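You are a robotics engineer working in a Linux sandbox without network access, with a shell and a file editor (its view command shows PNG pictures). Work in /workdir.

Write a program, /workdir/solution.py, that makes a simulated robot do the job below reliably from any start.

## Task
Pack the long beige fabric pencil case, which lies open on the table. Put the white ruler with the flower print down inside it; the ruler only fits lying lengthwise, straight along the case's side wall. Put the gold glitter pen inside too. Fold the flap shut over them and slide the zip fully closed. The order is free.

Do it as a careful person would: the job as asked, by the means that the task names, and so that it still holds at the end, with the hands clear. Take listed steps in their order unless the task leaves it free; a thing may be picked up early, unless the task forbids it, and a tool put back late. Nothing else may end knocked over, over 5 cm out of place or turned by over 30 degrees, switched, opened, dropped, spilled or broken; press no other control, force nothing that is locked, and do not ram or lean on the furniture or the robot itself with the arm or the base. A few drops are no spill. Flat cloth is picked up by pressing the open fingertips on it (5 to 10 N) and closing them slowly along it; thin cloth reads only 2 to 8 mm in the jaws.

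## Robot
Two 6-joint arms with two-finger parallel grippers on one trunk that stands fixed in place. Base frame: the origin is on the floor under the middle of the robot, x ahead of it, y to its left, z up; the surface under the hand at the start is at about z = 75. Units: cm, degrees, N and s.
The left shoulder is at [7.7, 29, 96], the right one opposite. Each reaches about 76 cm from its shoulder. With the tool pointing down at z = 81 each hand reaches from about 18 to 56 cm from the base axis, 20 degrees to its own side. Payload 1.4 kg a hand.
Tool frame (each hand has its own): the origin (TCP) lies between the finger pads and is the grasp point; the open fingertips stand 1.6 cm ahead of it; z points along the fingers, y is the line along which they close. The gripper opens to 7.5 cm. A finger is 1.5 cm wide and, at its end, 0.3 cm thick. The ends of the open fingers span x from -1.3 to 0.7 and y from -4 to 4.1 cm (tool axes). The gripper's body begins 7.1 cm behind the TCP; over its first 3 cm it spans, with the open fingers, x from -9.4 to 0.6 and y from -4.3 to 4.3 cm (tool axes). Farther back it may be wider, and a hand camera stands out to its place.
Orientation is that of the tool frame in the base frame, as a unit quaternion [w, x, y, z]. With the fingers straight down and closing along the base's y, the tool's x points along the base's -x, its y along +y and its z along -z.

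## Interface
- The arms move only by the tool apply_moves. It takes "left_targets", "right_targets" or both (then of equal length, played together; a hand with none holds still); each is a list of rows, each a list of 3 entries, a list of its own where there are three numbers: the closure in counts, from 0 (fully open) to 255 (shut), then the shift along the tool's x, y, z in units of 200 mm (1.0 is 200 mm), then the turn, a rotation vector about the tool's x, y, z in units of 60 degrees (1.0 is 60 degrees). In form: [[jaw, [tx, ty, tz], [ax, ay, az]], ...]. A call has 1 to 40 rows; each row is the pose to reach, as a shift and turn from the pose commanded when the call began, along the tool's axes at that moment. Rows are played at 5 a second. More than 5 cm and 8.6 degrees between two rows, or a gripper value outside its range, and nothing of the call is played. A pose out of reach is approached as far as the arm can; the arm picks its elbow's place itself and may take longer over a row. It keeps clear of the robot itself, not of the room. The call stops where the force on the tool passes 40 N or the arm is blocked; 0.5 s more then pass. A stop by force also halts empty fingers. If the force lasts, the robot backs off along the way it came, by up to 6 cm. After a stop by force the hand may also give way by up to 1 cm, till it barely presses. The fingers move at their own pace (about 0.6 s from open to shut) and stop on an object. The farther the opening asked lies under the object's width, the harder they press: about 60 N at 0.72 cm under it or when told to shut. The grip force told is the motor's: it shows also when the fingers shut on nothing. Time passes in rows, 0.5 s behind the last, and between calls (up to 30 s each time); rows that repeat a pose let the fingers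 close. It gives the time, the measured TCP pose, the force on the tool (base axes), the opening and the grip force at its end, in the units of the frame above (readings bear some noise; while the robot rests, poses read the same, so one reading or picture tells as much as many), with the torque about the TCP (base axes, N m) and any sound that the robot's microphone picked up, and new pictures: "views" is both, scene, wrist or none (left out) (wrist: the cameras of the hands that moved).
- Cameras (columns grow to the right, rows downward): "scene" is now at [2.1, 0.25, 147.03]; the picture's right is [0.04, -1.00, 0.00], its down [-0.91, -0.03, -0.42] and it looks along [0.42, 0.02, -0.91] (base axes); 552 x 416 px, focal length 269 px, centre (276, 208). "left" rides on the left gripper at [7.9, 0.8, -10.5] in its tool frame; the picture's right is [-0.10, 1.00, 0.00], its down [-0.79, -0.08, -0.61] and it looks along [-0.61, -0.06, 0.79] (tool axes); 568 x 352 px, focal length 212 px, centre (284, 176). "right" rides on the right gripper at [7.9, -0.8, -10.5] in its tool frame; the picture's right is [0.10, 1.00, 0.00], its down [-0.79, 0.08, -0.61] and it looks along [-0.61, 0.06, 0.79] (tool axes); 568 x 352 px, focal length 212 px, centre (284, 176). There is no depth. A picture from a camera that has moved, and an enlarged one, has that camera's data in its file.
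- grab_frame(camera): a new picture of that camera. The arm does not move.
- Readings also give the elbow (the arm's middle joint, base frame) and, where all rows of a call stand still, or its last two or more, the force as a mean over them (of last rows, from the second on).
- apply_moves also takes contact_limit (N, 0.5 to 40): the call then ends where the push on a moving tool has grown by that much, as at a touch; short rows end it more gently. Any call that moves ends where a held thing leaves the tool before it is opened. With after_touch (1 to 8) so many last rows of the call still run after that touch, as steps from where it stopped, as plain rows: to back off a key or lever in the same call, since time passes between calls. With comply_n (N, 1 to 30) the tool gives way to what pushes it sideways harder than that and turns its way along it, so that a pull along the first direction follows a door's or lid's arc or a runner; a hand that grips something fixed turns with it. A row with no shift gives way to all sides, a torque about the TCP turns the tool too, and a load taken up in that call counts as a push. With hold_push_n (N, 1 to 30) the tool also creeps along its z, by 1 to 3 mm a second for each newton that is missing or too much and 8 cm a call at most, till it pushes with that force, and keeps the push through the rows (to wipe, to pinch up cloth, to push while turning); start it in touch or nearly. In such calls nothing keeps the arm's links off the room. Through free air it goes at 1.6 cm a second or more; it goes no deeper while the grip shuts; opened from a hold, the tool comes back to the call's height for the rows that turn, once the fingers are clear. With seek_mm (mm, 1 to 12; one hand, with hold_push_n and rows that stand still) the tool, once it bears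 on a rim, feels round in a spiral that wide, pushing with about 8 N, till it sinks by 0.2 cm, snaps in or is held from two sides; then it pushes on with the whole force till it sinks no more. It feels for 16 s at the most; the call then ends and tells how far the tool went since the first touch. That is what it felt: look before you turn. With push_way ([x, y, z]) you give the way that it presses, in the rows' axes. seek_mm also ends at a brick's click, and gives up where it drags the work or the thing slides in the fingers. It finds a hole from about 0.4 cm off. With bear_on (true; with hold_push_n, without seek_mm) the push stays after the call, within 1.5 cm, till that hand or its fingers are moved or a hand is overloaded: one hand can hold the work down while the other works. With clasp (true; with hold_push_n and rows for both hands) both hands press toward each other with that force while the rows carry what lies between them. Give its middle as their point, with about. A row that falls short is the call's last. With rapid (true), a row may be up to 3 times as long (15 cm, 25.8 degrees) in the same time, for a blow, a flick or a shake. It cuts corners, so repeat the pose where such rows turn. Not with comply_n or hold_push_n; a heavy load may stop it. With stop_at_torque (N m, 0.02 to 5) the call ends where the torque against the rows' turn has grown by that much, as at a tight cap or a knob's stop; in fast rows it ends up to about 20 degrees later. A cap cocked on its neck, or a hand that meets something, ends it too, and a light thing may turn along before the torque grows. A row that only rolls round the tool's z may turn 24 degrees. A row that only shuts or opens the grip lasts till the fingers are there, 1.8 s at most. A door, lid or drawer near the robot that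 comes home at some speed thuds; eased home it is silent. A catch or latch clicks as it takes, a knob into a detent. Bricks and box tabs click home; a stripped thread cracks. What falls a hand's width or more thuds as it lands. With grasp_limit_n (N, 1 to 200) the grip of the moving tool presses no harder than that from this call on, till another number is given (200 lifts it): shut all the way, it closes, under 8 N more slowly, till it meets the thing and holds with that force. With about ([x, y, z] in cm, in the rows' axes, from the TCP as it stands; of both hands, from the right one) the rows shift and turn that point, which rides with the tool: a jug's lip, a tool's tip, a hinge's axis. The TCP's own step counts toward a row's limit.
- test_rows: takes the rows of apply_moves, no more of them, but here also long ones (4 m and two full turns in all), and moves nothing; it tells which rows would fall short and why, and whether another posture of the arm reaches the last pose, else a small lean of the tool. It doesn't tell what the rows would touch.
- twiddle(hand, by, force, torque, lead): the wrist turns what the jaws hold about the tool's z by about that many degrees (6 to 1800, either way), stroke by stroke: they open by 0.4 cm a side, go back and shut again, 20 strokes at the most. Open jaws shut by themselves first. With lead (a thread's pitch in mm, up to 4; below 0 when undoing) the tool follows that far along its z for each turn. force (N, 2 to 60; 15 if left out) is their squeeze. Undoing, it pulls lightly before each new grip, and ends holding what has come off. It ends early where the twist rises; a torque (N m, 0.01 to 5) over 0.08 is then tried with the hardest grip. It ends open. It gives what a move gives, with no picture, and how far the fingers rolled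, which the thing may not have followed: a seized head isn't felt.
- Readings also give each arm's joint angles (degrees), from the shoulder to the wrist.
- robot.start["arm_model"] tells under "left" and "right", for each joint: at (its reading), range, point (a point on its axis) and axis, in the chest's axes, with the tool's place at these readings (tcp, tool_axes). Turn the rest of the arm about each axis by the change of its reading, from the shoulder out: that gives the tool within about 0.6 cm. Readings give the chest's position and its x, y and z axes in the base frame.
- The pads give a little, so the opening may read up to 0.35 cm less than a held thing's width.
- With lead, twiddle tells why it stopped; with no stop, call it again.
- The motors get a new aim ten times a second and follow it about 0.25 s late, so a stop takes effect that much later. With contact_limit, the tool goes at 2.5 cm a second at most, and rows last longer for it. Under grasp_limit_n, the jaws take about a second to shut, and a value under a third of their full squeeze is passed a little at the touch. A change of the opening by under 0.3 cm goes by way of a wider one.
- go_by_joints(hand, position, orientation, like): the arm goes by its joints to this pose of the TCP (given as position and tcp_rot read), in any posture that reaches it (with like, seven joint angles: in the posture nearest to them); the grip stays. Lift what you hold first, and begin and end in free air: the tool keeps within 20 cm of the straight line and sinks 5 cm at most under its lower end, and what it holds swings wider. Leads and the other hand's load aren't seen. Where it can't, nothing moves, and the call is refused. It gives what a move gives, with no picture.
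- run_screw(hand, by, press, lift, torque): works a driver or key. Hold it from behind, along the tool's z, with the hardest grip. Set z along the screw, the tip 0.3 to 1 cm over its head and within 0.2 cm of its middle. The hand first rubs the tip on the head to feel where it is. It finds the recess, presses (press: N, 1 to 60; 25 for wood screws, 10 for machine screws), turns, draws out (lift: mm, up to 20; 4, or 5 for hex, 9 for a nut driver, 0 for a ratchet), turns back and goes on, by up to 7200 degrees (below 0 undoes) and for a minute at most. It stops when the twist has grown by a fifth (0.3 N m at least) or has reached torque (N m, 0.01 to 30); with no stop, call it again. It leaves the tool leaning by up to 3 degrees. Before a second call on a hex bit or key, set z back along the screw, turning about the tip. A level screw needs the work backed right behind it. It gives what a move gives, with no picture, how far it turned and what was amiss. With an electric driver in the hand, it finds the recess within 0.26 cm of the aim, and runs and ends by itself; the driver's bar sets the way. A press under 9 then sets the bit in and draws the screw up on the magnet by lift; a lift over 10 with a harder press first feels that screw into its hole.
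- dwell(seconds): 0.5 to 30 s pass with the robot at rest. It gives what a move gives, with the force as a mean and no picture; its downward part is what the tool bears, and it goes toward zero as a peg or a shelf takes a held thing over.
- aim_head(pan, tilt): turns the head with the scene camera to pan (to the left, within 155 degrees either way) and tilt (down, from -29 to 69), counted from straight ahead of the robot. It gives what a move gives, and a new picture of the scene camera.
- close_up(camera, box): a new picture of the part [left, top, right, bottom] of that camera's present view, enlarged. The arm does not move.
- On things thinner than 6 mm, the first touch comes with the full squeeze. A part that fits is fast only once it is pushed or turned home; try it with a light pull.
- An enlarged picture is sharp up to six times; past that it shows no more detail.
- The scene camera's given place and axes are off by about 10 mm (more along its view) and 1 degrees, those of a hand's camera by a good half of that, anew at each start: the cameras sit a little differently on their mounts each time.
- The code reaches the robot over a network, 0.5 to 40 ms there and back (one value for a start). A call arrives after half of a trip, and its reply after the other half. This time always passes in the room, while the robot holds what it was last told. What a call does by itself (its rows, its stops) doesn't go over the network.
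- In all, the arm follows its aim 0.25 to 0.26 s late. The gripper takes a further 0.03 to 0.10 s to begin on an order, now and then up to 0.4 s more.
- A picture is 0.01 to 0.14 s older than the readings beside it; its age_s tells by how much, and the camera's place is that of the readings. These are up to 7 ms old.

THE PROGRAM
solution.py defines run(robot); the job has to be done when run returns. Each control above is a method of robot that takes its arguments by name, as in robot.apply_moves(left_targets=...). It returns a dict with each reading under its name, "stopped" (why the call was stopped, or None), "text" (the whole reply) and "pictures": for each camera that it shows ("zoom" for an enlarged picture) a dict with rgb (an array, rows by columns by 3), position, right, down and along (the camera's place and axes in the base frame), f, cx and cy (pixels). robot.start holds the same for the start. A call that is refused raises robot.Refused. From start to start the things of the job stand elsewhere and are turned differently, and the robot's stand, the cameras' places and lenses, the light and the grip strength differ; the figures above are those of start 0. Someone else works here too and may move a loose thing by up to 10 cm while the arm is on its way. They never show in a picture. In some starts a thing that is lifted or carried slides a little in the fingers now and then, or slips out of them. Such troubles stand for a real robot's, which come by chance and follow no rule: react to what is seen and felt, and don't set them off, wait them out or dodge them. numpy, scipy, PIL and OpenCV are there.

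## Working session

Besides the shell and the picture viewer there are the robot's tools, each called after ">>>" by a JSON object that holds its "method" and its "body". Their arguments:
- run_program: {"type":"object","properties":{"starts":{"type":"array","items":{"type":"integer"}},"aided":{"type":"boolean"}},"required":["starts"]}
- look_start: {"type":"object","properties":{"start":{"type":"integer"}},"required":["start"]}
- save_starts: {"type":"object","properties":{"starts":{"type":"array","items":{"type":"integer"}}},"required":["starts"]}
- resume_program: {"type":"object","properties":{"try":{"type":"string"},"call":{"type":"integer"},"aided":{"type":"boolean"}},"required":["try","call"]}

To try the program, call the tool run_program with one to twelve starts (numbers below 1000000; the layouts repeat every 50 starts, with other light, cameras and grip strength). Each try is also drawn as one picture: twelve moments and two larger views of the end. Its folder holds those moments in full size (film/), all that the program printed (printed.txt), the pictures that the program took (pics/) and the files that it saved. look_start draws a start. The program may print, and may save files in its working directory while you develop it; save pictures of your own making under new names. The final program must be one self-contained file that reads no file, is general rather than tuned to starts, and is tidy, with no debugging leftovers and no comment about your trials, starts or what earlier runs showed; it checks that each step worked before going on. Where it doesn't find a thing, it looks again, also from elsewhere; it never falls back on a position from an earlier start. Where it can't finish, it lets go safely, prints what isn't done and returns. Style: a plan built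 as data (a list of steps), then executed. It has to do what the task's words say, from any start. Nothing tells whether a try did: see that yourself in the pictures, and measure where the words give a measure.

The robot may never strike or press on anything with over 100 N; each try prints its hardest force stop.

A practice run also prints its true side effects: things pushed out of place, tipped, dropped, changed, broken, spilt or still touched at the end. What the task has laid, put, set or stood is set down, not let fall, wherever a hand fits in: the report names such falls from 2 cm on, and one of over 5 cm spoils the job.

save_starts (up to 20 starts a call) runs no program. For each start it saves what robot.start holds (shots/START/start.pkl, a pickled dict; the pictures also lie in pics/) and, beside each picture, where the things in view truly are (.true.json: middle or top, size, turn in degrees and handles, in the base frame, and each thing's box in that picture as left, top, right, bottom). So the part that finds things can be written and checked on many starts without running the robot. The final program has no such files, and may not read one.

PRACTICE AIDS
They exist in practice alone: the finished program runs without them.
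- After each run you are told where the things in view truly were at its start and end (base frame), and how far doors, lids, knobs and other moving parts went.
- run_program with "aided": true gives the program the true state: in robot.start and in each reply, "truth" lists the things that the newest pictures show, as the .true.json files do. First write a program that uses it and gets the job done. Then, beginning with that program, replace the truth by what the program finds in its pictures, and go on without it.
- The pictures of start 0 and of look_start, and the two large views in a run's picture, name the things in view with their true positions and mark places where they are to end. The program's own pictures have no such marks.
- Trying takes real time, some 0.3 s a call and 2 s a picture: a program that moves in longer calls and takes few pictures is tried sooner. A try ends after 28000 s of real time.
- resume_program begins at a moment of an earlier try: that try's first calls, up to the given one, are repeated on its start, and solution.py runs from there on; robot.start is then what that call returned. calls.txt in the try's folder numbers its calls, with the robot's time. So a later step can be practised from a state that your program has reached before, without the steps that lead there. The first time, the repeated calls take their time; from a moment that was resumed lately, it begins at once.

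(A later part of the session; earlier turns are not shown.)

```bash
cd /workdir && cat src/d_find.py src/e_carry.py
```

```text
from c_arm import *
from scipy.optimize import least_squares


def best(ways):
    """The way with the highest rating, which is its first entry."""
    return max(ways, key=lambda way: way[0])


def heading(pose):
    return np.degrees(np.arctan2(pose[1, 0], pose[0, 0]))


def level(pose):
    """The pose without its tilt."""
    return shift(*pose[:3, 3]) @ turn(z=heading(pose))


class Job:
    """What is known of the robot and of the things on the desk."""

    def __init__(self, robot):
        self.robot, self.reply = robot, robot.start
        self.arms = [Arm(self, side) for side in SIDES]
        self.loose = ['case', 'ruler', 'pen']
        self.places, self.home, self.slider = {}, None, None
        self.scene, self.scene_error = None, np.eye(4)

    def other(self, arm):
        return self.arms[1 - self.arms.index(arm)]


def box_around(view, points, margin, least):
    """The part of the picture around these points, for a close-up at least this many pixels wide."""
    pixels, size = view.project(points), np.array(view.clear.shape[::-1])
    half = size * np.clip(max(np.ptp(pixels, axis=0) / size) * margin, least / size[0], 1) / 2
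    middle = np.clip((pixels.min(0) + pixels.max(0)) / 2, half, size - half)
    return np.r_[middle - half, middle + half].astype(int).tolist()


def find_on_desk(job, view, name):
    """The thing's place in the scene camera's view, checked in a close-up, or None."""
    yaws, flips = (np.arange(0, 360, 6), (0, 180)) if name == 'case' else (np.arange(0, 180, 4), (0,))
    if name == 'case' and name in job.places:
        yaws, flips = heading(job.places[name]) + np.arange(-60, 61, 6), (0,)
    for tone, shape in itertools.product((BRIGHT, WARM), SHAPES[name]):
        rough = [p for y in (-30, 0, 30) for p in rough_places(view, tone, shape, shift(42, y, DESK), (20, 15), yaws, 3, 0.3)]
        found = []
        for score, guess in sorted(rough, key=lambda p: -p[0])[:3]:
            box = box_around(view, carry(guess, CORNERS[name]), 1.6, 110)
            close = View(job.robot.close_up(camera='scene', box=box)['pictures']['zoom'])
            quality, pose = best(search(close, shape, guess @ turn(z=flip), [1, 1, 0.01, 0.01, 0.01, 4], 2) for flip in flips)
            found.append((quality + score, pose))
            if quality + score > 1.7:
                break
        print('survey', name, [round(f[0], 2) for f in found])  # DEV
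        rating, pose = best(found)
        if rating > 1.4:
            return pose
    return None


def survey(job):
    """Finds the things that lie on the desk with the scene camera, turning the head if one is missing."""
    for arm in job.arms:
        arm.park()
    found = {}
    for pan, tilt in ((0, 62), (25, 55), (-25, 55)):
        view = View(job.robot.aim_head(pan=pan, tilt=tilt)['pictures']['scene'])
        job.scene = job.scene if pan else view
        for name in job.loose:
            if found.get(name) is None:
                found[name] = find_on_desk(job, view, name)
            if found[name] is not None:
                view.hide(carry(found[name], CORNERS[name]), 1)
                job.places[name] = job.scene_error @ found[name]
        missing = [name for name in job.loose if found[name] is None]
        if not missing:
            return
    raise Trouble(f'the {missing[0]} is not seen on the desk')


def viewpoints(arm, case, count=5):
    """Poses that show the arm the whole case, with joint angles as unlike as can be."""
    poses = [shift(*case[:3, 3]) @ turn(x, y) @ turn(z=z) @ hand(-3.5, 0, 14.5)
             for x in range(-45, 46, 15) for y in range(-45, 46, 15) for z in range(0, 360, 30) if np.hypot(x, y) < 55]
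    poses = [pose for pose in poses if arm.height(pose) > 9.5 and arm.ease([pose]) > 10]
    require(poses, f'the {arm.side} hand can get no view of the case')
    angles = np.array([arm.joints(pose) for pose in poses]) * [1, 1, 1, 1, 1, 0.5]
    chosen = [int(np.argmin([pose[2, 2] for pose in poses]))]
    while len(chosen) < count:
        chosen.append(int(norm(angles[:, None] - angles[chosen], axis=2).min(1).argmax()))
    return [poses[k] for k in sorted(chosen, key=lambda k: angles[k, 5])]


def calibrate(job):
    """Measures the hand cameras' places and the joints' offsets from views of the case, and the case's place."""
    shots = []
    for arm in job.arms:
        for pose in viewpoints(arm, job.places['case']):
            arm.travel(pose)
            shots.append((arm, arm.angles, arm.picture()))
        arm.park()
        arm.mount, quality = find_mount(arm.side, [picture for owner, _, picture in shots if owner is arm])
        print('mount', round(quality, 2))  # DEV
        require(quality > 0.6, f'the {arm.side} camera does not show its fingers')

    def sightings(case, offsets, spread, span):
        for arm, angles, picture in shots:
            k = job.arms.index(arm)
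            tool = place(arm.side, angles + offsets[k])
            quality, pose = search(hand_view(picture, tool, arm.mount, 7.5), OPEN_CASE, case, spread, span)
            yield quality, k, angles, inv(tool) @ pose

    def misses(x):
        case = guess @ shift(*x[12:14]) @ turn(z=x[14])
        for quality, k, angles, seen in found:
            miss = shift(z=-2) @ inv(case) @ place(job.arms[k].side, angles + x[6 * k:6 * k + 6]) @ seen @ shift(z=2)
            yield np.r_[miss[:3, 3] / 0.2, rotation_vector(miss) / [1.2, 0.7, 0.4]] * np.clip(5 * quality - 3.5, 0.05, 1)

    ends = [job.places['case'] @ turn(z=z) for z in (0, 180)]
    found, guess = max(((list(sightings(case, np.zeros((2, 6)), [2, 2, 1, 3, 3, 4], 5)), case) for case in ends),
                       key=lambda pair: sum(sighting[0] for sighting in pair[0]))
    prior = np.r_[np.tile([0.8, 1.8, 2.0, 2.3, 1.2, 2.0], 2), 1.5, 1.5, 2.0]
    for again in (True, False):
        x = least_squares(lambda x: np.r_[np.ravel(list(misses(x))), x / prior], np.zeros(15), loss='soft_l1').x
        case, offsets = guess @ shift(*x[12:14]) @ turn(z=x[14]), x[:12].reshape(2, 6)
        print('calibration', x.round(1), 'q', np.round([f[0] for f in found], 2), 'res', np.sqrt(np.mean(np.square(list(misses(x))), 1)).round(1))  # DEV
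        if again:
            found = list(sightings(case, offsets, [0.5, 0.5, 0.5, 2, 2, 1.5], 0.6))
    require(np.median([sighting[0] for sighting in found]) > 0.8 and np.median(np.abs(list(misses(x)))) < 1.5,
            'the views of the case do not agree')
    job.scene_error = shift(*case[:3, 3] - guess[:3, 3])
    job.places = {name: job.scene_error @ pose for name, pose in job.places.items()} | {'case': case}
    job.home = case
    for arm, own in zip(job.arms, offsets):
        arm.offsets = own
        arm.goal = arm.pose


def sight(job, arm, name, span=3.0):
    """Takes the thing's place from the hand's camera. Returns the view and the first of its shapes that fits."""
    view = arm.look()
    if arm.load:
        view.hide(carry(arm.pose @ arm.held, CORNERS[arm.load]), 8)
    view.hide_balls(job.other(arm).balls(job.other(arm).pose))
    fits = [(*search(view, shape, job.places[name], [1, 1, 0.25, 0.7, 0.7, 3], span), shape) for shape in SHAPES[name]]
    quality, pose, shape = next(fit for fit in fits if fit[0] > best(fits)[0] - 0.18)
    dev_sight(job, arm, name, view, quality, pose, shape)  # DEV
    require(quality > 0.7, f'the {name} is not where it was')
    job.places[name] = level(pose)
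    return view, shape


def measure_load(arm, viewer, spread):
    """Measures, with the viewer's camera, how the thing lies in the arm's hand."""
    view = viewer.look()
    if viewer is not arm:
        view.hide(carry(arm.pose, fingers(arm.gap)))
    quality, pose = refine(view, SHAPES[arm.load][0], arm.pose @ arm.held, spread, 20)
    dev_load(arm, view, quality, pose)  # DEV
    require(quality > 0.6, f'the {arm.load} is not seen in the hand')
    arm.held = inv(arm.pose) @ pose
from d_find import *

CARRY_HEIGHT = 7.0
PITCHES = (-10, 0, 10, 20, 30)
Grasp = collections.namedtuple('Grasp', 'along opening width force')
GRASPS = {'ruler': Grasp(0.0, 4.7, 3.0, 18), 'pen': Grasp(-4.5, 3.5, 1.0, 25)}


def clearance(job, points):
    """How far the points stay from the case and its open flap."""
    local = carry(inv(job.places['case']), points)
    return norm(np.maximum(np.maximum([-9.2, -4.0, -1.0] - local, local - [9.2, 2.4, 4.8]), 0), axis=1).min()


def room_around(job, name, pose):
    """How far a thing in this pose is from the other things, seen from above."""
    def axis(pose):
        return carry(pose, np.outer(np.linspace(-8, 8, 9), [1, 0, 0]))[:, :2]

    return min(norm(axis(pose)[:, None] - axis(job.places[other]), axis=2).min() for other in job.loose if other != name)


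def rate_pick(job, arm, name, lying, along, pitch):
    """How well the arm can grip a thing that lies so, at this point along it and with the hand pitched so."""
    poses = [lying @ hand(along - back, 0, z, pitch) for back, z in ((0, 0), (0, -1), (2, 4), (3, 10))]
    if clearance(job, carry(poses[0], np.vstack([fingers(GRASPS[name].opening), arm.HOUSING]))) < 0.15:
        return -np.inf
    return arm.ease(poses) - abs(pitch) / 2


def pick(job, arm, name, flip, along, pitch):
    """Grips the thing across its width with the fingertips on the desk, and lifts it."""
    grasp = GRASPS[name]
    job.places[name] = job.places[name] @ turn(z=flip)

    def above(z, back=0):
        return job.places[name] @ hand(along - back, 0, z, pitch)

    arm.aim_jaws(7.5)
    arm.travel(above(10, 3))
    sight(job, arm, name, 5)
    arm.settle(above(3.5, 2))
    sight(job, arm, name)
    require(apart(arm.goal, above(3.5, 2))[0] < 1.5, f'the {name} has moved')
    arm.grip(grasp.opening)
    arm.settle(above(1.5))
    arm.line(above(-0.4), step=0.6, free=False)
    arm.press(0.7, 1.5)
    arm.grip(0, grasp.force)
    require(abs(arm.gap - grasp.width) < 0.4, f'the fingers missed the {name}')
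    arm.load, arm.held, arm.width = name, inv(hand(along, 0, 0, pitch)), arm.gap
    note(job, 'gripped', arm)  # DEV
    arm.follow(between(arm.goal, above(1.2), 0.7, 5) + between(above(1.2), above(CARRY_HEIGHT), 2, 5))
    note(job, 'lifted', arm)  # DEV
    require(arm.holds, f'the {name} slipped out')


def clutter(job, spot):
    """How much the colours vary where a thing would lie at this spot."""
    points = carry(inv(job.scene_error) @ spot, np.mgrid[-10:11, -4:5, 0:1].reshape(3, -1).T)
    colours = sample(job.scene.soft, job.scene.project(points))
    return abs(colours - np.median(colours, 0)).max()


def set_down(job, arm, rate=lambda spot: 0):
    """Lays what the hand holds on a bare part of the desk."""
    name = arm.load

    def rated(spot, lean):
        pose = spot @ turn(x=lean) @ inv(arm.held)
        pose = shift(z=-arm.height(pose)) @ pose
        ease = arm.ease([pose, shift(z=CARRY_HEIGHT) @ pose])
        if ease < 0 or clearance(job, carry(pose, arm.HOUSING)) < 1:
            return -np.inf, spot, pose
        return ease + rate(spot) - clutter(job, spot) / 3 - apart(pose, arm.pose)[0] / 4, spot, pose

    lean = min((0, 65, -65), key=lambda lean: (turn(x=lean) @ inv(arm.held))[2, 2])
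    spots = [shift(x, y, DESK) @ turn(z=z) for x in range(34, 47, 4) for y in range(-28, 29, 4) for z in range(0, 360, 30)]
    rating, spot, pose = best(rated(spot, lean) for spot in spots if room_around(job, name, spot) > 9)
    print('set down', name, round(rating) if rating > -1e9 else rating, spot[:2, 3], round(heading(spot)), lean)  # DEV
    require(rating > -np.inf, f'there is no place to lay the {name}')
    arm.travel(shift(z=CARRY_HEIGHT) @ pose)
    arm.line(shift(z=0.5) @ pose)
    arm.press(0.4, 2.5)
    arm.load, job.places[name] = None, spot
    arm.grip(arm.gap + 1.5)
    arm.line(shift(z=CARRY_HEIGHT + 2) @ pose)
    arm.park()


def choose_way(job, name, puts):
    """The best of the puts (rating, arm, pitch, ...), with the end to pick the thing by.

    Where none goes with the way the thing lies, the thing is first laid where one does.
    """
    def rated(lying):
        return best((put[0] + rate_pick(job, put[1], name, lying @ turn(z=flip), GRASPS[name].along, put[2])
                     - abs(heading(lying @ turn(z=flip))) / 30, flip, put) for put in puts for flip in (0, 180))

    puts = [put for put in puts if put[0] > -np.inf]
    require(puts, 'the case is out of reach')
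    if rated(job.places[name])[0] == -np.inf:
        rating, arm, *way = best((rate_pick(job, arm, name, job.places[name] @ turn(z=flip), along, pitch) - abs(along),
                                  arm, flip, along, pitch)
                                 for arm in job.arms for flip in (0, 180) for along in (0, -3, 3, -5.5, 5.5) for pitch in PITCHES)
        print('relay', name, rating, arm.side, way)  # DEV
        require(rating > -np.inf, f'the {name} is out of reach')
        pick(job, arm, name, *way)
        set_down(job, arm, lambda spot: rated(spot)[0])
    rating, flip, put = rated(job.places[name])
    print(name, 'plan', round(rating), flip, put[1].side, put[2:])  # DEV
    return flip, *put[1:]


def on_edge(giver):
    """From the ruler's frame to one whose z runs across its face toward the hand that takes it from the giver."""
    return shift(z=0.1) @ turn(x=90 * SIDES[giver.side])


def face_grip(pitch):
    return hand(-4, 0, 0.35, pitch)


def meeting_place(job, giver, gives, taker, takes):
    """Where both hands, gripping so, can hold the ruler: near where it lies, and over the bare desk."""
    def rated(pose):
        near = norm(pose[:2, 3] - job.places['ruler'][:2, 3]) / 3 + 3 * max(9 - room_around(job, 'ruler', pose), 0)
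        grips = [(giver, [pose @ gives, pose @ gives @ shift(x=1, z=-9)]), (taker, [pose @ takes, pose @ takes @ shift(z=-8)])]
        if min(carry(poses[0], arm.HOUSING)[:, 2].min() for arm, poses in grips) < DESK + 6.5:
            return -np.inf, pose
        return min(arm.ease(poses) for arm, poses in grips) - near, pose

    rating, pose = best(rated(shift(x, y, DESK + z) @ turn(z=yaw) @ turn(y=-tilt) @ turn(x=-roll * SIDES[giver.side]))
                        for z in (8.5, 12) for x in (42, 37, 47) for y in range(-30, 31, 6) for yaw in (0, -20, 20)
                        for tilt in (0, -15, 15) for roll in (45, 33, 57))
    print('meeting', rating, pose[:3, 3], rotation_vector(pose).round(), 'room', room_around(job, 'ruler', pose))  # DEV
    require(rating > -np.inf, 'the hands can not meet')
    return pose


def take_ruler(job, giver, flip, pitch, taker_pitch):
    """Picks the ruler up by its edges and passes it to the other hand, which grips its faces."""
    taker, takes = job.other(giver), on_edge(giver) @ face_grip(taker_pitch)
    meeting = meeting_place(job, giver, hand(0, 0, 0, pitch), taker, takes)
    waiting, sign = meeting @ takes @ shift(z=-8), SIDES[taker.side]
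    waiting[1, 3] = sign * max(sign * waiting[1, 3], sign * job.places['ruler'][1, 3] + 24, sign * meeting[1, 3] + 18)
    taker.aim_jaws(2.5)
    if taker.ease([waiting]) > 0:
        taker.travel(waiting)
    pick(job, giver, 'ruler', flip, 0, pitch)
    giver.travel(meeting @ inv(giver.held))
    measure_load(giver, giver, [1, 0.03, 0.2, 0.3, 4, 0.3])
    taker.travel(giver.pose @ giver.held @ takes @ shift(z=-8))
    require(giver.holds, 'the ruler slipped out')
    grip = giver.pose @ giver.held @ takes
    taker.settle(grip @ shift(z=-2.5), 0.3)
    taker.settle(grip, step=1.0)
    note(job, 'met', giver)  # DEV
    taker.grip(0.9)
    with contextlib.suppress(Trouble):
        taker.grip(0, 25)
    if taker.gap > 0.3:
        taker.grip(0)
    require(0.05 < taker.gap < 0.3, 'the second hand missed the ruler')
    taker.load, taker.held, taker.width = 'ruler', inv(takes), taker.gap
    giver.load = None
    giver.grip(6)
    note(job, 'taken', taker)  # DEV
    giver.aim_jaws(7.5)
    giver.line(giver.goal @ shift(z=-4), giver.goal @ shift(x=1, z=-9))
    measure_load(taker, giver, [1, 0.6, 0.3, 1, 1, 4])
    giver.park()
    return taker
```

```bash
cd /workdir && cat src/f_pack.py src/h_run.py src/z_dev.py build.py
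```

```text
from e_carry import *


def slot(case, roll, flip):
    """The middle of the case's opening, leaning by the roll."""
    return case @ shift(0, -0.97, 3.5) @ turn(x=-roll) @ turn(z=flip)


def ruler_path(case, roll, flip):
    """Poses of the ruler on edge: one end dips in and slides home, the other follows, and it goes down."""
    floor = -3.05 / np.cos(np.radians(roll))
    corners = ((-7.2, 5.0, 10), (-7.2, 1.5, 10), (-7.2, -0.9, 10), (-8.45, -0.9, 10), (-8.5, -0.9, 0), (-8.3, floor, 0))
    return [slot(case, roll, flip) @ shift(x, 0, z) @ turn(y=-tilt) @ shift(8.2, 0, 1.55) for x, z, tilt in corners]


def pen_path(case, roll, flip):
    """Poses of the pen, gripped near its high end, on the way down until the low end is just over the floor."""
    return [slot(case, roll, flip) @ shift(-4.5, 0, z) @ turn(y=11) @ shift(4.5, 0, -0.55) for z in (7.5, 3.8, 1.8, -0.1)]


def put_in(job, arm, path, roll, opening):
    """Brings the load along the path into the case, lets go of it there and draws the fingers out."""
    name = arm.load
    arm.travel(path()[0])
    sight(job, arm, 'case')
    _, over, *way, down = path()
    arm.settle(over, 0.2)
    note(job, 'over', arm)  # DEV
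    for poses in (way, [down]):
        arm.line(*poses, step=0.7, free=False)
        note(job, 'in', arm)  # DEV
        require(arm.holds, f'the {name} slipped out')
        require(arm.miss()[2] < 0.7, f'the {name} does not go in')
    arm.load = None
    arm.grip(opening)
    out = slot(job.places['case'], roll, 0)[:3, 2]
    arm.line(shift(*3 * out) @ arm.goal, step=0.6, free=False)
    arm.aim_jaws(7.5)
    arm.line(shift(*7 * out) @ arm.goal)
    note(job, 'let go', arm, name)  # DEV
    arm.park()
    job.loose.remove(name)


def pack_ruler(job):
    """Puts the ruler into the case on its edge, leaning so that it lies down on its print where the arms allow."""
    def puts(giver):
        for (roll, cost), flip, pitch in itertools.product(((-18, 0), (-10, 2), (-28, 5), (10, 2)), (0, 180), (15, 5, 25, 35)):
            ease = job.other(giver).ease([pose @ face_grip(pitch) for pose in ruler_path(job.places['case'], roll, flip)])
            print_up = SIDES[giver.side] * np.cos(np.radians(flip)) * roll < 0
            yield ease - cost - abs(pitch - 15) / 3 - 30 * print_up, roll, flip, pitch

    ways = [(rating, giver, pitch, *put) for giver in job.arms for rating, *put in [best(puts(giver))] for pitch in PITCHES]
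    end, giver, pitch, roll, flip, taker_pitch = choose_way(job, 'ruler', ways)
    taker = take_ruler(job, giver, end, pitch, taker_pitch)
    put_in(job, taker, lambda: [pose @ inv(taker.held @ on_edge(giver)) for pose in ruler_path(job.places['case'], roll, flip)],
           roll, 0.8)


def pack_pen(job):
    """Lowers the pen into the case, one end first."""
    def puts(arm, pitch):
        for (roll, cost), flip in itertools.product(((-20, 0), (-10, 3), (-28, 3), (0, 7), (10, 12)), (0, 180)):
            poses = [pose @ hand(along, 0, 0, pitch) for pose in pen_path(job.places['case'], roll, flip)]
            yield arm.ease(poses) - cost, arm, pitch, roll, flip

    along = GRASPS['pen'].along
    end, arm, pitch, roll, flip = choose_way(job, 'pen', [best(puts(arm, pitch)) for arm in job.arms for pitch in PITCHES])
    pick(job, arm, 'pen', end, along, pitch)
    put_in(job, arm, lambda: [pose @ inv(arm.held) for pose in pen_path(job.places['case'], roll, flip)], roll, 1.6)
from g_close import *


def clear_hands(job):
    """Lays down what the hands still hold, and takes them away from the things."""
    job.reply = job.robot.dwell(seconds=0.5)
    for arm in job.arms:
        arm.load = arm.load if arm.holds else None
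    for arm in sorted(job.arms, key=lambda arm: arm.load is not None):
        with contextlib.suppress(Trouble):
            if arm.height(arm.pose) < 13:
                if not arm.load:
                    arm.grip(arm.gap + 1)
                arm.goal = arm.pose
                arm.line(arm.goal @ shift(z=-5), step=1.0, free=False)
        with contextlib.suppress(Trouble):
            arm.line(shift(z=max(CARRY_HEIGHT - arm.height(arm.goal), 0)) @ arm.goal)
        if arm.load:
            set_down(job, arm)
        arm.park()


PLAN = [('find the case, the ruler and the pen', survey, 3),
        ('measure the arms against the case', calibrate, 4),
        ('put the ruler into the case', pack_ruler, 25),
        ('put the pen into the case', pack_pen, 15),
        ('fold the flap shut', fold_flap, 4),
        ('close the zip', close_zip, 8),
        ('leave the case in its place', put_back, 3),
        ('take the hands away', clear_hands, 3)]


def attempt(job, task, step, tries):
    """Does a step; after a trouble it clears the hands, looks at the desk anew and tries again."""
    for count in range(tries):
        try:
            if count:
                clear_hands(job)
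                survey(job)
            step(job)
            return True
        except (Trouble, job.robot.Refused) as trouble:
            print(f'Trying to {task}: {trouble}')
            say(f'[{job.reply["t"]:.0f}] {step.__name__}: {str(trouble)[:100]}'); dev_trouble(job)  # DEV
    return False


def run(robot):
    job = Job(robot)
    dev_start(job)  # DEV
    for index, (task, step, tries) in enumerate(PLAN):
        if not attempt(job, task, step, tries):
            attempt(job, *PLAN[-1])
            print('Not done:', '; '.join(task for task, _, _ in PLAN[index:-1]))
            dev_end(job)  # DEV
            return
    print('The ruler and the pen are in the case, and its zip is closed.')
    dev_end(job)  # DEV
import pickle
np.set_printoptions(precision=2,suppress=True,linewidth=170)
NAMES={'ruler':'floral ruler','pen':'glitter pen','case':'pencil case'}
KNOWN={}; LOG=[]
say=print
def print(*a):
    with open('log.txt','a') as f: say(*a,file=f)
def truth(job):
    r=job.robot.test_rows(left_targets=[[0,[0,0,0],[0,0,0]]]); now={}
    for t in r.get('truth') or []:
        if 'top' not in t: now[t['name']]=t
    KNOWN.update(now); return now
def true_case():
    c=KNOWN['pencil case']; return shift(*c['centre'])@turn(z=c['yaw'])@shift(z=-2)
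def centre(job,name): return np.array([0,0,{'ruler':.1,'pen':.55,'case':2}[name]])
def note(job,tag,arm,name=None):
    T=truth(job); name=name or arm.load; s=f"  [{job.reply['t']:.0f}s] {tag} {arm.side[0]} gap {arm.gap:.2f} miss {arm.miss()}"
    if 'pencil case' in KNOWN:
        C=true_case()
        if name and NAMES[name] in T:
            t=T[NAMES[name]]; s+=f" | {name} in case {carry(inv(C),t['centre'])} z{np.array(t['foot_top_z'])-75} yaw {(t['yaw']-KNOWN['pencil case']['yaw']+90*(name=='ruler')+90)%180-90:.0f} tilt {t['tilt']}"
            if arm.load: s+=f" err(tool) {carry(inv(arm.pose),t['centre'])-carry(arm.held,centre(job,name))}"
        if 'pencil case' in T:
            c=T['pencil case']; d=inv(job.places['case'])@C; s+=f" | case {d[:3,3]} {rotation_vector(d)[2]:.0f} t{c['tilt']}"
        s+=''.join(f" {n[12:]} {T[n]['now']}" for n in ('pencil case flap','pencil case zip') if n in T)
    print(s)
def dev_draw(view,shape,pose,tag):
    rel=inv(view.pose)@pose; P,n=outline(view,rel,shape,.4); u=view.pixels(carry(rel,P)); im=view.rgb.astype(np.uint8)[:,:,::-1].copy()
    for p,k,o in zip(u,n,view.sees(u)):
        if o: cv2.line(im,tuple((p*16).astype(int)),tuple(((p+k*2.5)*16).astype(int)),(0,255,0),1,cv2.LINE_AA,4)
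    cv2.imwrite(f'v{len(LOG):02d}_{tag}.jpg',im)
def dev_sight(job,arm,name,view,quality,pose,shape):
    T=truth(job); t=T.get(NAMES[name]); d=inv(job.places[name])@pose
    print(f"  sight {name} {arm.side[0]} q {quality:.2f} change {d[:3,3]} {rotation_vector(d)}",'err '+str(carry(inv(pose),t['centre'])-centre(job,name)) if t else '')
    dev_draw(view,shape,pose,name)
    LOG.append(dict(kind='sight',name=name,side=arm.side,rgb=view.rgb.astype(np.uint8),cam=view.pose,f=view.f,tool=arm.pose,gap=arm.gap,load=arm.load,held=arm.held,guess=job.places[name],pose=pose,truth=T))
def dev_load(arm,view,quality,pose):
    job=JOB[0]
    T=truth(job); t=T.get(NAMES[arm.load]); d=inv(arm.pose@arm.held)@pose
    print(f"  load {arm.side[0]} q {quality:.2f} change {d[:3,3]} {rotation_vector(d)}",'err '+str(carry(inv(pose),t['centre'])-centre(job,arm.load)) if t else '')
    dev_draw(view,SHAPES[arm.load][0],pose,'load')
    LOG.append(dict(kind='load',name=arm.load,side=arm.side,rgb=view.rgb.astype(np.uint8),cam=view.pose,f=view.f,tool=arm.pose,gap=arm.gap,held=arm.held,pose=pose,truth=T))
def dev_end(job):
    pickle.dump(LOG,open('log.pkl','wb'))
    job.robot.aim_head(pan=150,tilt=-20)

JOB=[]
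def dev_start(job): JOB.append(job)
def dev_trouble(job):
    T=truth(job)
    if 'pencil case' in KNOWN:
        for n in ('ruler','pen'):
            if NAMES[n] in T and n in job.loose:
                t=T[NAMES[n]]; print(f"    {n} at {np.array(t['centre'])} in case {carry(inv(true_case()),t['centre'])} z{np.array(t['foot_top_z'])-75} yaw {(t['yaw']-KNOWN['pencil case']['yaw']+90*(n=='ruler')+90)%180-90:.0f} tilt {t['tilt']}")
def dev_slider(job,view,x,a,b):
    truth(job); z=KNOWN.get('pencil case zip',{}).get('now',np.nan)
    print(f'  slider {x:.2f} true {8.55-z:.2f} sign {a:.3f} {b:.3f}')
    LOG.append(dict(kind='slider',rgb=view.rgb.astype(np.uint8),cam=view.pose,f=view.f,centre=view.centre,pose=job.places['case'],zip=z,x=x))
def dev_stance(s):
    z=-s.stance[:3,2]; return f"[lean {np.degrees(np.arctan2(z[0],z[2])):.0f} {np.degrees(np.arctan2(z[1],z[2])):.0f} cam {np.degrees(np.arctan2(s.stance[1,0],s.stance[0,0])):.0f}]"
def dev_holder(holder,arm):
    print(f"      holder {holder.spot()} F {np.array(holder.arm.reading('ft_force'))} drawer F {np.array(arm.reading('ft_force'))}")
ROOM={}
import sys,re,glob
final='final' in sys.argv
parts=sorted(glob.glob('/workdir/src/[a-y]_*.py'))+([] if final else ['/workdir/src/z_dev.py'])
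out=[]
for p in parts:
    s=open(p).read()
    if not p.endswith('a_base.py'): s='\n'.join(l for l in s.split('\n') if not re.match(r'from ([a-y]_\w+ import \*|scipy)',l))
    if final: s='\n'.join(l for l in s.split('\n') if not l.endswith('# DEV'))
    out.append(s.strip('\n'))
open('/workdir/solution.py','w').write('\n\n\n'.join(out)+'\n')
```

```bash
cd /workdir && cat src/g_close.py
```

```text
from f_pack import *

NIB = [0.45, 0, TIP]
ZIP_OPEN, ZIP_SHUT = -7.45, 8.55
STRETCHES = [(-3.0, 0), (0.5, 25), (3.5, 25), (ZIP_SHUT + 0.4, 50)]
PRESS, HOLD, DRAW, TUG = np.array([(0, 0, -8), (0, 0, -13), (2.5, 0, 0), (6, 0, 0)])
UPRIGHT = [(abs(pitch) / 2 + abs(lean), turn(x=lean) @ turn(z=flip) @ hand(NIB[0], 0, 0, pitch))
           for flip in (0, 180) for pitch in range(-30, 41, 10) for lean in range(-24, 25, 8)]
LEANING = [((x * x + y * y) / 200, turn(x, y) @ turn(z=z) @ hand(0, 0, 0))
           for x in range(-56, 57, 14) for y in range(-56, 57, 14) for z in range(0, 360, 20) if np.hypot(x, y) < 60]


class Station:
    """A hand, and a way to hold it, for work with some force at some spots on the case."""

    def __init__(self, job, arm, cost, stance, spots, force):
        self.job, self.arm, self.stance = job, arm, stance
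        self.poses = [self.at(*spot) for spot in spots]
        self.rating = arm.ease(self.poses) - cost
        if self.rating > -np.inf:
            self.rating = min(self.rating, arm.ease([arm.strained(self.poses[-1], job.places['case'][:3, :3] @ force)]) - cost)

    def at(self, x, y, z):
        """The tool's pose that puts the lowest point of its fingertips at this spot of the case."""
        return self.job.places['case'] @ shift(x, y, z) @ self.stance

    def spot(self):
        """Where on the case the fingertips are."""
        return carry(inv(self.job.places['case']) @ self.arm.pose, NIB)

    def go_over(self, x, y):
        """Brings the open hand over this spot and looks at the case. Tells whether its flap stands open."""
        self.arm.aim_jaws(7.5)
        self.arm.travel(self.at(x, y, 8.5))
        return sight(self.job, self.arm, 'case', 2)[1] is OPEN_CASE

    def touch(self, gap, way, depth=0.5):
        """Brings the fingertips, this far apart, along the way to the case's top, until they touch it."""
        self.arm.grip(gap, 30)
        self.arm.settle(self.at(*way[0]))
        self.arm.line(*(self.at(*spot) for spot in way[1:]), step=0.5, free=False)
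        self.arm.press(depth, depth + 0.7)
        require(self.spot()[2] > 2.7, 'the fingers found no top to the case')

    def push(self, force, along=0):
        """Pushes with this force, given in the case's axes, and moves so far along the case."""
        axes = self.job.places['case'][:3, :3]
        self.arm.push(axes @ force, along * axes[:, 0])

    def bears(self):
        return self.arm.reading('ft_force')[2] > 4 and 2.3 < self.spot()[2] < 4.7

    def rise(self):
        self.arm.line(shift(z=DESK + 9 - self.arm.goal[2, 3]) @ self.arm.goal, step=1.0, free=False)


def stations(job, arms, stances, spots, force):
    """The stations that reach all these spots, and can push with the force at the last one."""
    every = (Station(job, arm, cost, stance, spots, force) for arm in arms for cost, stance in stances
             if carry(stance, Arm.HOUSING)[:, 2].min() > 0.5)
    return [station for station in every if station.rating > -np.inf]


def fold_flap(job):
    """Sweeps the flap up by closing the fingers round the case, then presses it down."""
    found = stations(job, job.arms, UPRIGHT, [(0, -1, 1.2), (0, -1, 8.5), (0, -1, 4)], PRESS)
    require(found, 'the case is out of reach')
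    station = max(found, key=lambda station: station.rating)
    arm, at = station.arm, station.at
    print('station', station.rating, arm.side, dev_stance(station))  # DEV
    job.other(arm).park()
    station.go_over(0, -0.9)
    arm.settle(at(0, -0.9, 5.5))
    arm.line(at(0, -0.9, 1.5), step=1.0)
    for gap, y in ((6.8, -0.7), (6.1, -0.45), (5.4, -0.2), (5.4, 0)):
        arm.aim_jaws(gap)
        arm.line(at(0, y, 1.5), free=False)
    arm.grip(0, 10)
    note(job, 'squeezed', arm)  # DEV
    arm.grip(6.5)
    arm.line(at(0, 0, 6), step=1.0)
    station.go_over(0, -0.9)
    station.touch(0, [(0, -1.7, 6), (0, -1.5, 4.6), (0, -0.8, 3.7)])
    station.push(PRESS)
    note(job, f'pressed {station.spot()} F {arm.reading("ft_force")}', arm)  # DEV
    pressed = station.bears()
    station.rise()
    require(not station.go_over(0, -0.9) and pressed, 'the flap is not shut')


def side_views(job):
    """Hands, with poses in which their cameras show the whole zip aslant from its side; the best come first."""
    case, views = job.places['case'], {}
    for arm, (cost, stance) in itertools.product(job.arms, LEANING):
        pose = case @ shift(z=4) @ stance @ shift(x=-1.5, z=-7.5)
        eye = (inv(case) @ pose @ arm.mount)[:3, 3] - [0, 0, 4]
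        ends = carry(inv(pose @ arm.mount) @ case, [(-9.5, 0, 4.5), (9.5, 0, 4.5)])
        slant = np.degrees(np.arctan2(eye[1], eye[2]))
        if abs(abs(slant) - 43) < 10 and (abs(ends[:, :2] / ends[:, 2:] + [0, 0.45]) < [1.15, 0.27]).all() and arm.height(pose) > 7.5:
            rating = arm.ease([pose]) - abs(abs(slant) - 43) - abs(eye[0] - 2) - apart(arm.pose, pose)[0] / 8
            views.setdefault((arm, slant > 0), []).append((rating, arm, pose))
    ranked = sorted(map(best, views.values()), key=lambda view: -view[0])
    return [(arm, pose) for rating, arm, pose in ranked if rating > -np.inf]


def slider_signs(view, case, xs):
    """How much the slider's tab, if its middle is at these xs, stands out against the fabric: by its ends and its grey."""
    eye = carry(inv(case), view.pose[:3, 3]) - [0, 0, 4]

    def colours(xs):
        points = prism(xs, [(-eye[1] / eye[2] * up, 4.65) for up in np.arange(-0.3, 0.35, 0.1)]).reshape(len(xs), -1, 3)
        return np.log(sample(view.soft, view.project(carry(case, points))) + 12)

    rear, front = (gaussian_filter(colours(xs + end), (2.8, 0, 0), order=(1, 0, 0)) for end in (-0.72, 0.72))
    overhangs = xs + 0.72 + (xs - eye[0]) * 0.65 / eye[2] > 8.8
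    ends = np.where(overhangs, 0.3 * (rear * rear).mean((1, 2)), -(rear * front).mean((1, 2)))
    warmth = gaussian_filter(colours(xs - 0.35) @ [1, 0, -1], (4, 0))
    return np.sqrt(np.sqrt(np.maximum(ends, 0)) * np.maximum(np.median(warmth, 0) - warmth, 0).mean(1))


def find_slider(job):
    """Where along the case the slider is. It looks from one side after the other until there is little doubt."""
    xs, signs, lead = np.arange(-7.8, 8.8, 0.05), 0, 0
    for arm, pose in side_views(job):
        job.other(arm).park()
        arm.aim_jaws(7.5)
        arm.travel(pose)
        view, _ = sight(job, arm, 'case', 5)
        case = job.places['case']
        view = arm.look(box_around(view, carry(case, prism((-9.5, 9.5), [(0, 4), (0, 5)])), 1.05, 95))
        expected = ZIP_OPEN if job.slider is None else carry(inv(case), job.slider)[0]
        signs = signs + slider_signs(view, case, xs) * (1 + 1.5 * np.exp(-((xs - expected) / 1.5) ** 2))
        x = xs[signs.argmax()]
        lead = signs.max() / (signs[abs(xs - x) > 1.8].max() + 0.005)
        dev_slider(job, view, x, signs.max(), lead); print('   expected', round(expected, 2))  # DEV
        if lead > 2.5:
            break
    require(lead > 1.3, 'the slider is not seen')
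    return x


def plan_stretch(job, start):
    """A station that draws the slider on from the start, and how far; and one that holds the case down, and where."""
    def drawers(arm, end):
        spots = [(start, 0, 8.5), (end, 0, 8.5), (start, 0, 4), (end + 0.5, 0, 4)]
        for station in stations(job, [arm], UPRIGHT, spots, TUG if end > ZIP_SHUT else DRAW):
            coming = [shift(-3, 9 * SIDES[arm.side], 2) @ pose for pose in station.poses[:2]]
            yield station, np.vstack([arm.balls(pose) for pose in station.poses + coming])

    def holders(arm, x):
        found = stations(job, [arm], LEANING, [(x, 0, 8.5), (x, 0, 3.5)], HOLD)
        return [(station, x, arm.balls(station.at(x, 0, 4))) for station in found]

    ways = []
    for arm in job.arms:
        holds = [hold for x in (-7.6, -4.5, 7.6) for hold in holders(job.other(arm), x)]
        for end, merit in STRETCHES:
            for (drawer, a), (holder, x, b) in itertools.product(drawers(arm, end), holds):
                if end > min(start + 1.5, ZIP_SHUT) and not start - 4 < x < end + 4:
                    room = (cdist(a[:, :3], b[:, :3]) - a[:, 3:] - b[:, 3]).min()
                    if room > 0.5:
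                        ways.append((merit + drawer.rating + 0.7 * holder.rating + 10 * min(room, 2.5), drawer, end, holder, x))
                        ROOM[ways[-1][1:]] = room  # DEV
    require(ways, 'the zip is out of reach')
    _, drawer, end, holder, hold = best(ways)  # DEV
    print(f'stretch {start:.1f} {end:.1f} hold {hold} room {ROOM[best(ways)[1:]]:.1f}', drawer.arm.side, round(drawer.rating), dev_stance(drawer), 'holder', round(holder.rating), dev_stance(holder))  # DEV
    return best(ways)[1:]


def draw_slider(job, start):
    """One hand holds the case down; the other pinches the slider and draws it on. Tells whether that was to its stop."""
    drawer, end, holder, hold = plan_stretch(job, start)
    arm = drawer.arm
    arm.park()
    holder.go_over(hold, 0)
    holder.touch(0, [(hold, 0, 5.3), (hold, 0, 3.7)])
    holder.push(HOLD)
    note(job, f'held {holder.spot()} F {holder.arm.reading("ft_force")}', holder.arm)  # DEV
    drawer.go_over(start, 0)
    drawer.touch(2.0, [(start, 0, 5.3), (start, 0, 3.7)], 0.45 + abs(drawer.stance[2, 1]))
    z0 = drawer.spot()[2]  # DEV
    arm.settle(shift(z=arm.miss()[2] + 0.2) @ arm.goal, 0.07)
    try:
        arm.grip(0)
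    except Trouble:
        holder.push(HOLD)
    note(job, f'pinched {drawer.spot()} from {z0:.2f}', arm); dev_holder(holder, arm)  # DEV
    require(0.2 < arm.gap < 0.8, 'the fingers missed the slider')
    offset = drawer.spot()[0] - start
    stages = [(DRAW, x) for x in np.linspace(start, end, int((end - start) / 3) + 2)[1:]]
    for force, x in stages + [(TUG, end)] * (end > ZIP_SHUT):
        require(holder.bears(), 'the case is not held down')
        drawer.push(force, np.clip(x + offset - drawer.spot()[0], 0, 3.5))
        note(job, f'drawn {x:.1f} {drawer.spot()} F {arm.reading("ft_force")}', arm)  # DEV
        job.slider = carry(job.places['case'], drawer.spot() - [offset, 0, 0])
        require(arm.gap > 0.2, 'the slider slipped out')
    dev_holder(holder, arm)  # DEV
    drawer.push(DRAW / 3)
    arm.grip(2.2)
    for station in (drawer, holder):
        station.rise()
        station.arm.park()
    note(job, 'zipped', arm)  # DEV
    return end > ZIP_SHUT


def close_zip(job):
    """Closes the zip stretch by stretch, until the slider has been drawn against its stop and is seen there."""
    home = False
    for _ in range(7):
        x = find_slider(job)
        if home and x > ZIP_SHUT - 0.3:
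            return
        home = draw_slider(job, x)
    raise Trouble('the slider does not go all the way')


def put_back(job):
    """Looks whether the work has pushed the case away from its place, and if so lifts it back there."""
    for _ in range(3):
        distance, angle = apart(job.places['case'], job.home)
        if distance < 3 and angle < 15:
            return
        found = stations(job, job.arms, [(cost, stance) for cost, stance in UPRIGHT if abs(stance[2, 1]) < 0.2],
                         [(0, 0, 8.5), (0, 0, 1.0)], PRESS / 8)
        require(found, 'the case is out of reach')
        station = max(found, key=lambda station: station.rating + station.arm.ease([job.home @ shift(z=2) @ station.stance]))
        arm, home = station.arm, job.home @ shift(z=1) @ station.stance
        job.other(arm).park()
        station.go_over(0, 0)
        arm.settle(station.at(0, 0, 5.5))
        arm.line(station.at(0, 0, 1), step=1.0)
        arm.grip(0, 10)
        require(arm.gap > 4, 'the fingers missed the case')
        arm.line(station.at(0, 0, 2), shift(z=1) @ home, shift(z=-0.3) @ home, step=1.0, free=False)
        arm.grip(7.5)
        station.rise()
        job.places['case'] = job.home
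        station.go_over(0, 0)
    raise Trouble('the case is out of its place')
```

```bash
cd /workdir && cat runs/031_start167/log.txt | cut -c1-230 | head -80; cat runs/031_start167/printed.txt | head -30; ls runs/031_start167 runs/031_start167/film
```

```text
survey case [1.69, 1.66, 1.12]
survey ruler [1.85]
survey pen [1.37, 1.42, 1.34]
mount 0.99
mount 0.98
calibration [ 0.8  0.6  0.1  1.7  0.3  1.1  0.7  0.   0.8 -1.1 -0.4 -0.9 -0.  -0.8  1. ] q [0.96 0.94 0.97 0.93 0.99 0.9  0.95 0.95 0.96 0.91] res [0.4 0.5 1.  0.2 0.8 0.9 0.4 0.8 0.7 0.7]
calibration [ 0.8  0.6  0.2  1.8  0.3  0.3  0.9  0.2  0.4 -0.6 -0.4 -2.   0.  -0.7  0.1] q [0.96 0.94 0.98 0.94 0.99 0.91 0.96 0.95 0.95 0.9 ] res [0.4 0.4 1.7 0.3 0.9 1.  0.5 0.7 0.6 1. ]
ruler plan 36 180 left (0, 10, 0, 15)
meeting 18.242275415486894 [37.   6.  83.5] [-33.  -6.  19.] room 9.400154302893567
  sight ruler l q 1.00 change [ 0.01 -0.6  -0.18] [-0.02  0.4  -0.23] err [0.71 0.54 0.18]
  sight ruler l q 0.97 change [ 0.02  0.01 -0.04] [-0.01  0.29  0.2 ] err [0.69 0.53 0.22]
  [98s] gripped l gap 3.02 miss [-0.12 -0.16  0.65] | ruler in case [21.31  9.37  0.1 ] z[0.  0.2] yaw 10 tilt 0 err(tool) [-0.65  0.35 -0.34] | case [-0.76 -0.23 -0.  ] 1 t0 flap 110.0 zip 16.0
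  [99s] lifted l gap 3.02 miss [-0.1  -0.07 -0.15] | ruler in case [21.41  9.34  6.9 ] z[6.8 7. ] yaw 10 tilt 0 err(tool) [-0.62  0.34 -0.17] | case [-0.76 -0.23 -0.  ] 1 t0 flap 110.0 zip 16.0
  load l q 0.85 change [-0.07  0.01  0.01] [-0.    0.65 -0.18] err [ 0.28 -0.71 -0.13]
  [107s] met l gap 3.02 miss [-0.02  0.11 -0.06] | ruler in case [17.64  5.46  8.8 ] z[7.9 9.8] yaw -89 tilt 33 err(tool) [-0.33 -0.65  0.09] | case [-0.76 -0.23 -0.  ] 1 t0 flap 110.0 zip 16.0
  [111s] taken r gap 0.07 miss [0.31 0.2  0.17] | ruler in case [17.64  5.46  8.8 ] z[7.8 9.8] yaw -89 tilt 33 err(tool) [-0.12 -0.3  -0.58] | case [-0.76 -0.23 -0.  ] 1 t0 flap 110.0 zip 16.0
  load r q 0.93 change [-0.33 -0.   -0.09] [-0.01 -0.18  0.32] err [ 0.3  -0.61 -0.21]
  sight case r q 0.86 change [-0.27 -0.2  -0.12] [-0.05  0.07 -0.43] err [-0.49 -0.03  0.12]
  [123s] over r gap 0.07 miss [-0.05 -0.   -0.05] | ruler in case [ 0.38 -0.13  7.9 ] z[ 5.3 10.6] yaw 36 tilt 101 err(tool) [ 0.58 -0.04 -0.48] | case [-0.49 -0.03  0.12] 1 t0 flap 110.0 zip 16.0
  [126s] in r gap 0.07 miss [-0.04  0.05  0.02] | ruler in case [-0.39 -0.82  4.3 ] z[2.5 6.1] yaw -12 tilt 100 err(tool) [ 0.84 -0.07 -0.5 ] | case [-0.81 -0.03  0.12] 1 t0 flap 110.0 zip 16.0
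  [127s] in r gap 0.07 miss [-0.06  0.06 -0.03] | ruler in case [-0.2 -1.2  2.1] z[0.3 3.9] yaw -11 tilt 100 err(tool) [ 0.86 -0.08 -0.5 ] | case [-0.81 -0.03  0.12] 1 t0 flap 110.0 zip 16.0
  [132s] let go r gap 7.48 miss [ 0.18 -0.02 -0.05] | ruler in case [-0.2   0.37  0.4 ] z[0.3 0.5] yaw -1 tilt 180 | case [-0.81 -0.03  0.12] -1 t0 flap 110.0 zip 16.0
pen plan 28 0 right (0, 0, 180)
  sight pen r q 0.96 change [ 0.   -0.49 -0.1 ] [ 0.    0.14 -0.19] err [-0.09 -0.1   0.15]
  sight pen r q 1.00 change [ 0.16  0.04 -0.04] [-0.01 -0.03 -0.07] err [-0.24 -0.14  0.19]
  [157s] gripped r gap 0.98 miss [-0.25 -0.07  0.67] | pen in case [-15.16  13.     0.6 ] z[0.  1.2] yaw -20 tilt 1 err(tool) [ 0.18 -0.19 -0.51] | case [-0.81 -0.03  0.12] -1 t0 flap 110.0 zip 16.0
  [159s] lifted r gap 0.98 miss [ 0.11  0.   -0.08] | pen in case [-15.25  12.71   7.8 ] z[7.1 8.4] yaw -20 tilt 1 err(tool) [ 0.25 -0.14 -0.49] | case [-0.81 -0.03  0.12] -1 t0 flap 110.0 zip 16.0
  sight case r q 0.99 change [ 0.35  0.01 -0.  ] [ 0.05 -0.43 -0.17] err [-1.14 -0.05  0.13]
  [167s] over r gap 0.98 miss [-0.01  0.01  0.  ] | pen in case [ 0.12 -0.98  6.7 ] z[4.9 8.5] yaw 0 tilt 10 err(tool) [-1.05  0.07 -0.62] | case [-1.16 -0.05  0.12] -1 t0 flap 110.0 zip 16.0
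  [168s] in r gap 0.98 miss [-0.08 -0.    0.19] | pen in case [ 0.12 -0.98  4.9 ] z[3.1 6.6] yaw 1 tilt 10 err(tool) [-1.06  0.14 -0.6 ] | case [-1.16 -0.05  0.12] -1 t0 flap 110.0 zip 16.0
  [170s] in r gap 0.98 miss [-0.07  0.02  0.18] | pen in case [ 0.12 -0.98  3.  ] z[1.2 4.7] yaw 1 tilt 10 err(tool) [-1.08  0.13 -0.61] | case [-1.16 -0.05  0.12] -1 t0 flap 110.0 zip 16.0
  [175s] let go r gap 1.60 miss [-0.16 -0.04 -0.16] | pen in case [ 0.22 -1.01  1.1 ] z[10.2 11.6] yaw 0 tilt 1 | case [-1.07  0.24  9.92] -1 t1 flap 110.0 zip 16.0
station 18.860036342775487 right [lean 0 -0 cam -0]
  sight case r q 0.43 change [ 0.27  0.85 -0.16] [-0.13  0.17 -3.19] err [-6.62 -1.18  6.96]
Trying to fold the flap shut: the case is not where it was
survey case [0.95, 0.8, 0.96]
survey case [1.05, 1.03, 0.99]
survey case [1.01, 0.96, 0.96]
survey case [1.18, 1.16, 1.14]
survey case [0.92, 0.87, 0.87]
survey case [1.07, 1.04, 1.01]
survey case [0.98, 0.96, 0.97]
survey case [1.13, 1.02, 0.98]
survey case [1.01, 0.85, 0.86]
survey case [1.03, 1.0, 0.94]
survey case [1.02, 0.9, 0.98]
survey case [1.12, 1.26, 1.1]
Trying to fold the flap shut: the case is not seen on the desk
survey case [0.95, 0.8, 0.95]
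survey case [1.06, 1.03, 1.0]
survey case [1.0, 0.96, 0.95]
survey case [1.16, 1.13, 1.1]
survey case [0.93, 0.88, 0.87]
survey case [1.09, 1.04, 1.0]
survey case [0.97, 0.92, 0.94]
survey case [1.15, 1.02, 0.99]
survey case [1.02, 0.87, 0.85]
survey case [1.03, 1.0, 0.96]
survey case [1.01, 0.97, 0.98]
survey case [1.1, 1.27, 1.25]
Trying to fold the flap shut: the case is not seen on the desk
survey case [0.96, 0.8, 0.9]
survey case [1.04, 1.01, 0.98]
survey case [1.01, 0.96, 0.96]
survey case [1.23, 1.12, 1.13]
survey case [0.92, 0.88, 0.88]
survey case [1.08, 1.04, 1.0]
survey case [0.98, 0.95, 0.97]
survey case [1.14, 1.03, 1.07]
survey case [0.99, 0.85, 0.96]
survey case [1.03, 1.01, 0.98]
survey case [1.0, 0.97, 0.89]
survey case [1.1, 1.24, 0.98]
Trying to fold the flap shut: the case is not seen on the desk
Not done: fold the flap shut; close the zip; leave the case in its place
[184] fold_flap: the case is not where it was
[200] fold_flap: the case is not seen on the desk
[225] fold_flap: the case is not seen on the desk
[251] fold_flap: the case is not seen on the desk
runs/031_start167:
calls.txt
film
film.png
log.pkl
log.txt
pics
printed.txt
solution.py
v00_ruler.jpg
v01_ruler.jpg
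v02_load.jpg
v03_load.jpg
v04_case.jpg
v05_pen.jpg
v06_pen.jpg
v07_case.jpg
v08_case.jpg

runs/031_start167/film:
00_0s.png
01_21s.png
02_41s.png
03_84s.png
04_103s.png
05_123s.png
06_146s.png
07_175s.png
08_201s.png
09_233s.png
10_260s.png
11_282s.png
```

```bash
cd /workdir && cat lg.py; python lg.py 'pinched|drawn|stretch|slider|held|Trying|>>' runs/031_start168 | cut -c1-220
```

```text
import sys,re
for d in sys.argv[2:]:
    print('==',d)
    for l in open(d+'/log.txt'):
        if re.search(sys.argv[1],l):
            l=re.sub(r'\s+',' ',l); l=re.sub(r'\[ ','[',l); l=re.sub(r' \]',']',l); l=re.sub(r'(\d\.\d\d)\d+',r'\1',l); print(l[:210])
== runs/031_start168
 >> stopped in row 2 (left hand): the held thing left the tool; the commanded pose is now the measured one [] 
Trying to put the pen into the case: the pen is not where it was 
 slider -7.20 true -7.45 sign 0.24 20.23 
stretch -7.2 0.5 hold 7.6 room 3.0 left -16 [lean -41 -16 cam 167] holder 18 [lean 14 -14 cam -102] 
 [259s] held [7.63 -0.48 3.39] F [0.8, 0.7, 15.0] r gap 0.00 miss [0. 0. 0.] | case [-0.42 0.48 0.11] 1 t0 flap -0.0 zip 16.0 
 >> stopped in row 3 (left hand): the held thing left the tool; the commanded pose is now the measured one [] 
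 [277s] pinched [-6.69 0.34 5.01] from 4.28 l gap 0.00 miss [0. 0.01 -0.] | case [-1.07 0.87 0.08] 2 t0 flap -0.0 zip 15.78 
Trying to close the zip: the fingers missed the slider 
 slider -7.00 true -7.23 sign 0.22 19.31 
stretch -7.0 0.5 hold 7.6 room 3.0 left -17 [lean -41 -16 cam 167] holder 18 [lean 14 -14 cam -102] 
 [318s] held [7.67 -0.5 3.35] F [2.5, 0.5, 16.5] r gap 0.00 miss [0. 0. 0.] | case [-0.48 0.42 0.11] 2 t0 flap -0.0 zip 15.78 
 [336s] pinched [-6.76 0.17 4.74] from 4.38 l gap 0.02 miss [0.09 -0.14 0.16] | case [-1.1 0.81 0.1] 2 t0 flap -0.0 zip 15.78 
Trying to close the zip: the fingers missed the slider 
 slider -7.00 true -7.23 sign 0.23 21.15 
stretch -7.0 0.5 hold 7.6 room 3.0 left -18 [lean -41 -16 cam 167] holder 18 [lean 14 -14 cam -102] 
 [377s] held [7.56 -0.38 3.4] F [2.0, -0.4, 16.0] r gap 0.00 miss [0. 0. 0.] | case [-0.5 0.44 0.14] 2 t0 flap -0.0 zip 15.78 
 [394s] pinched [-6.87 0.15 4.43] from 4.32 l gap 0.46 miss [0.07 -0.02 -0.08] | case [-0.99 0.55 0.13] 2 t0 flap -0.0 zip 15.77 
 [396s] drawn -4.5 [-3.76 -0.13 4.45] F [-4.9, 5.0, 0.2] l gap 0.46 miss [0. 0. 0.] | case [-0.99 0.45 0.13] 3 t0 flap -0.0 zip 12.96 
 [398s] drawn -2.0 [-1.38 -0.19 4.51] F [-5.3, 5.1, 0.0] l gap 0.46 miss [0. 0. 0.] | case [-0.98 0.35 0.13] 4 t0 flap -0.0 zip 10.56 
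 [400s] drawn 0.5 [0.95 -0.14 4.55] F [-6.4, 7.0, -0.7] l gap 0.46 miss [0. 0. 0.] | case [-0.98 0.35 0.13] 4 t0 flap -0.0 zip 8.28 
 slider 0.35 true 0.26 sign 0.05 4.62 
stretch 0.3 9.0 hold -7.6 room 2.6 right 12 [lean 10 -0 cam 180] holder 15 [lean -29 -15 cam -43] 
 [441s] held [-7.55 -0.42 4.22] F [-3.4, 0.5, 15.5] l gap 0.01 miss [0. 0. 0.] | case [-0.81 0.27 0.61] 2 t0 flap -0.0 zip 8.29 
 [458s] pinched [0.27 0.13 4.44] from 4.23 r gap 0.43 miss [0.13 0.08 0.01] | case [-0.64 0.6 0.48] 1 t0 flap -0.0 zip 8.29 
 [461s] drawn 3.2 [3.8 0.27 4.46] F [9.1, 3.3, -1.7] r gap 0.43 miss [0. 0. 0.] | case [-0.64 0.6 0.48] 1 t0 flap -0.0 zip 5.2 
 [463s] drawn 6.1 [6.74 0.29 4.42] F [2.9, 1.8, -0.4] r gap 0.43 miss [0. 0. 0.] | case [-0.64 0.6 0.48] 1 t0 flap -0.0 zip 2.32 
 [464s] drawn 9.0 [9.12 0.26 4.41] F [4.2, 4.6, -0.8] r gap 0.43 miss [0. 0. 0.] | case [-0.54 0.61 0.48] 1 t0 flap -0.0 zip -0.0 
 [466s] drawn 9.0 [9.4 0.25 4.36] F [5.6, 6.5, -0.4] r gap 0.43 miss [0. 0. 0.] | case [-0.54 0.61 0.48] 1 t0 flap -0.0 zip -0.0 
 slider 8.40 true 8.55 sign 0.03 2.27 
 slider 8.30 true 8.55 sign 0.08 4.73 
```

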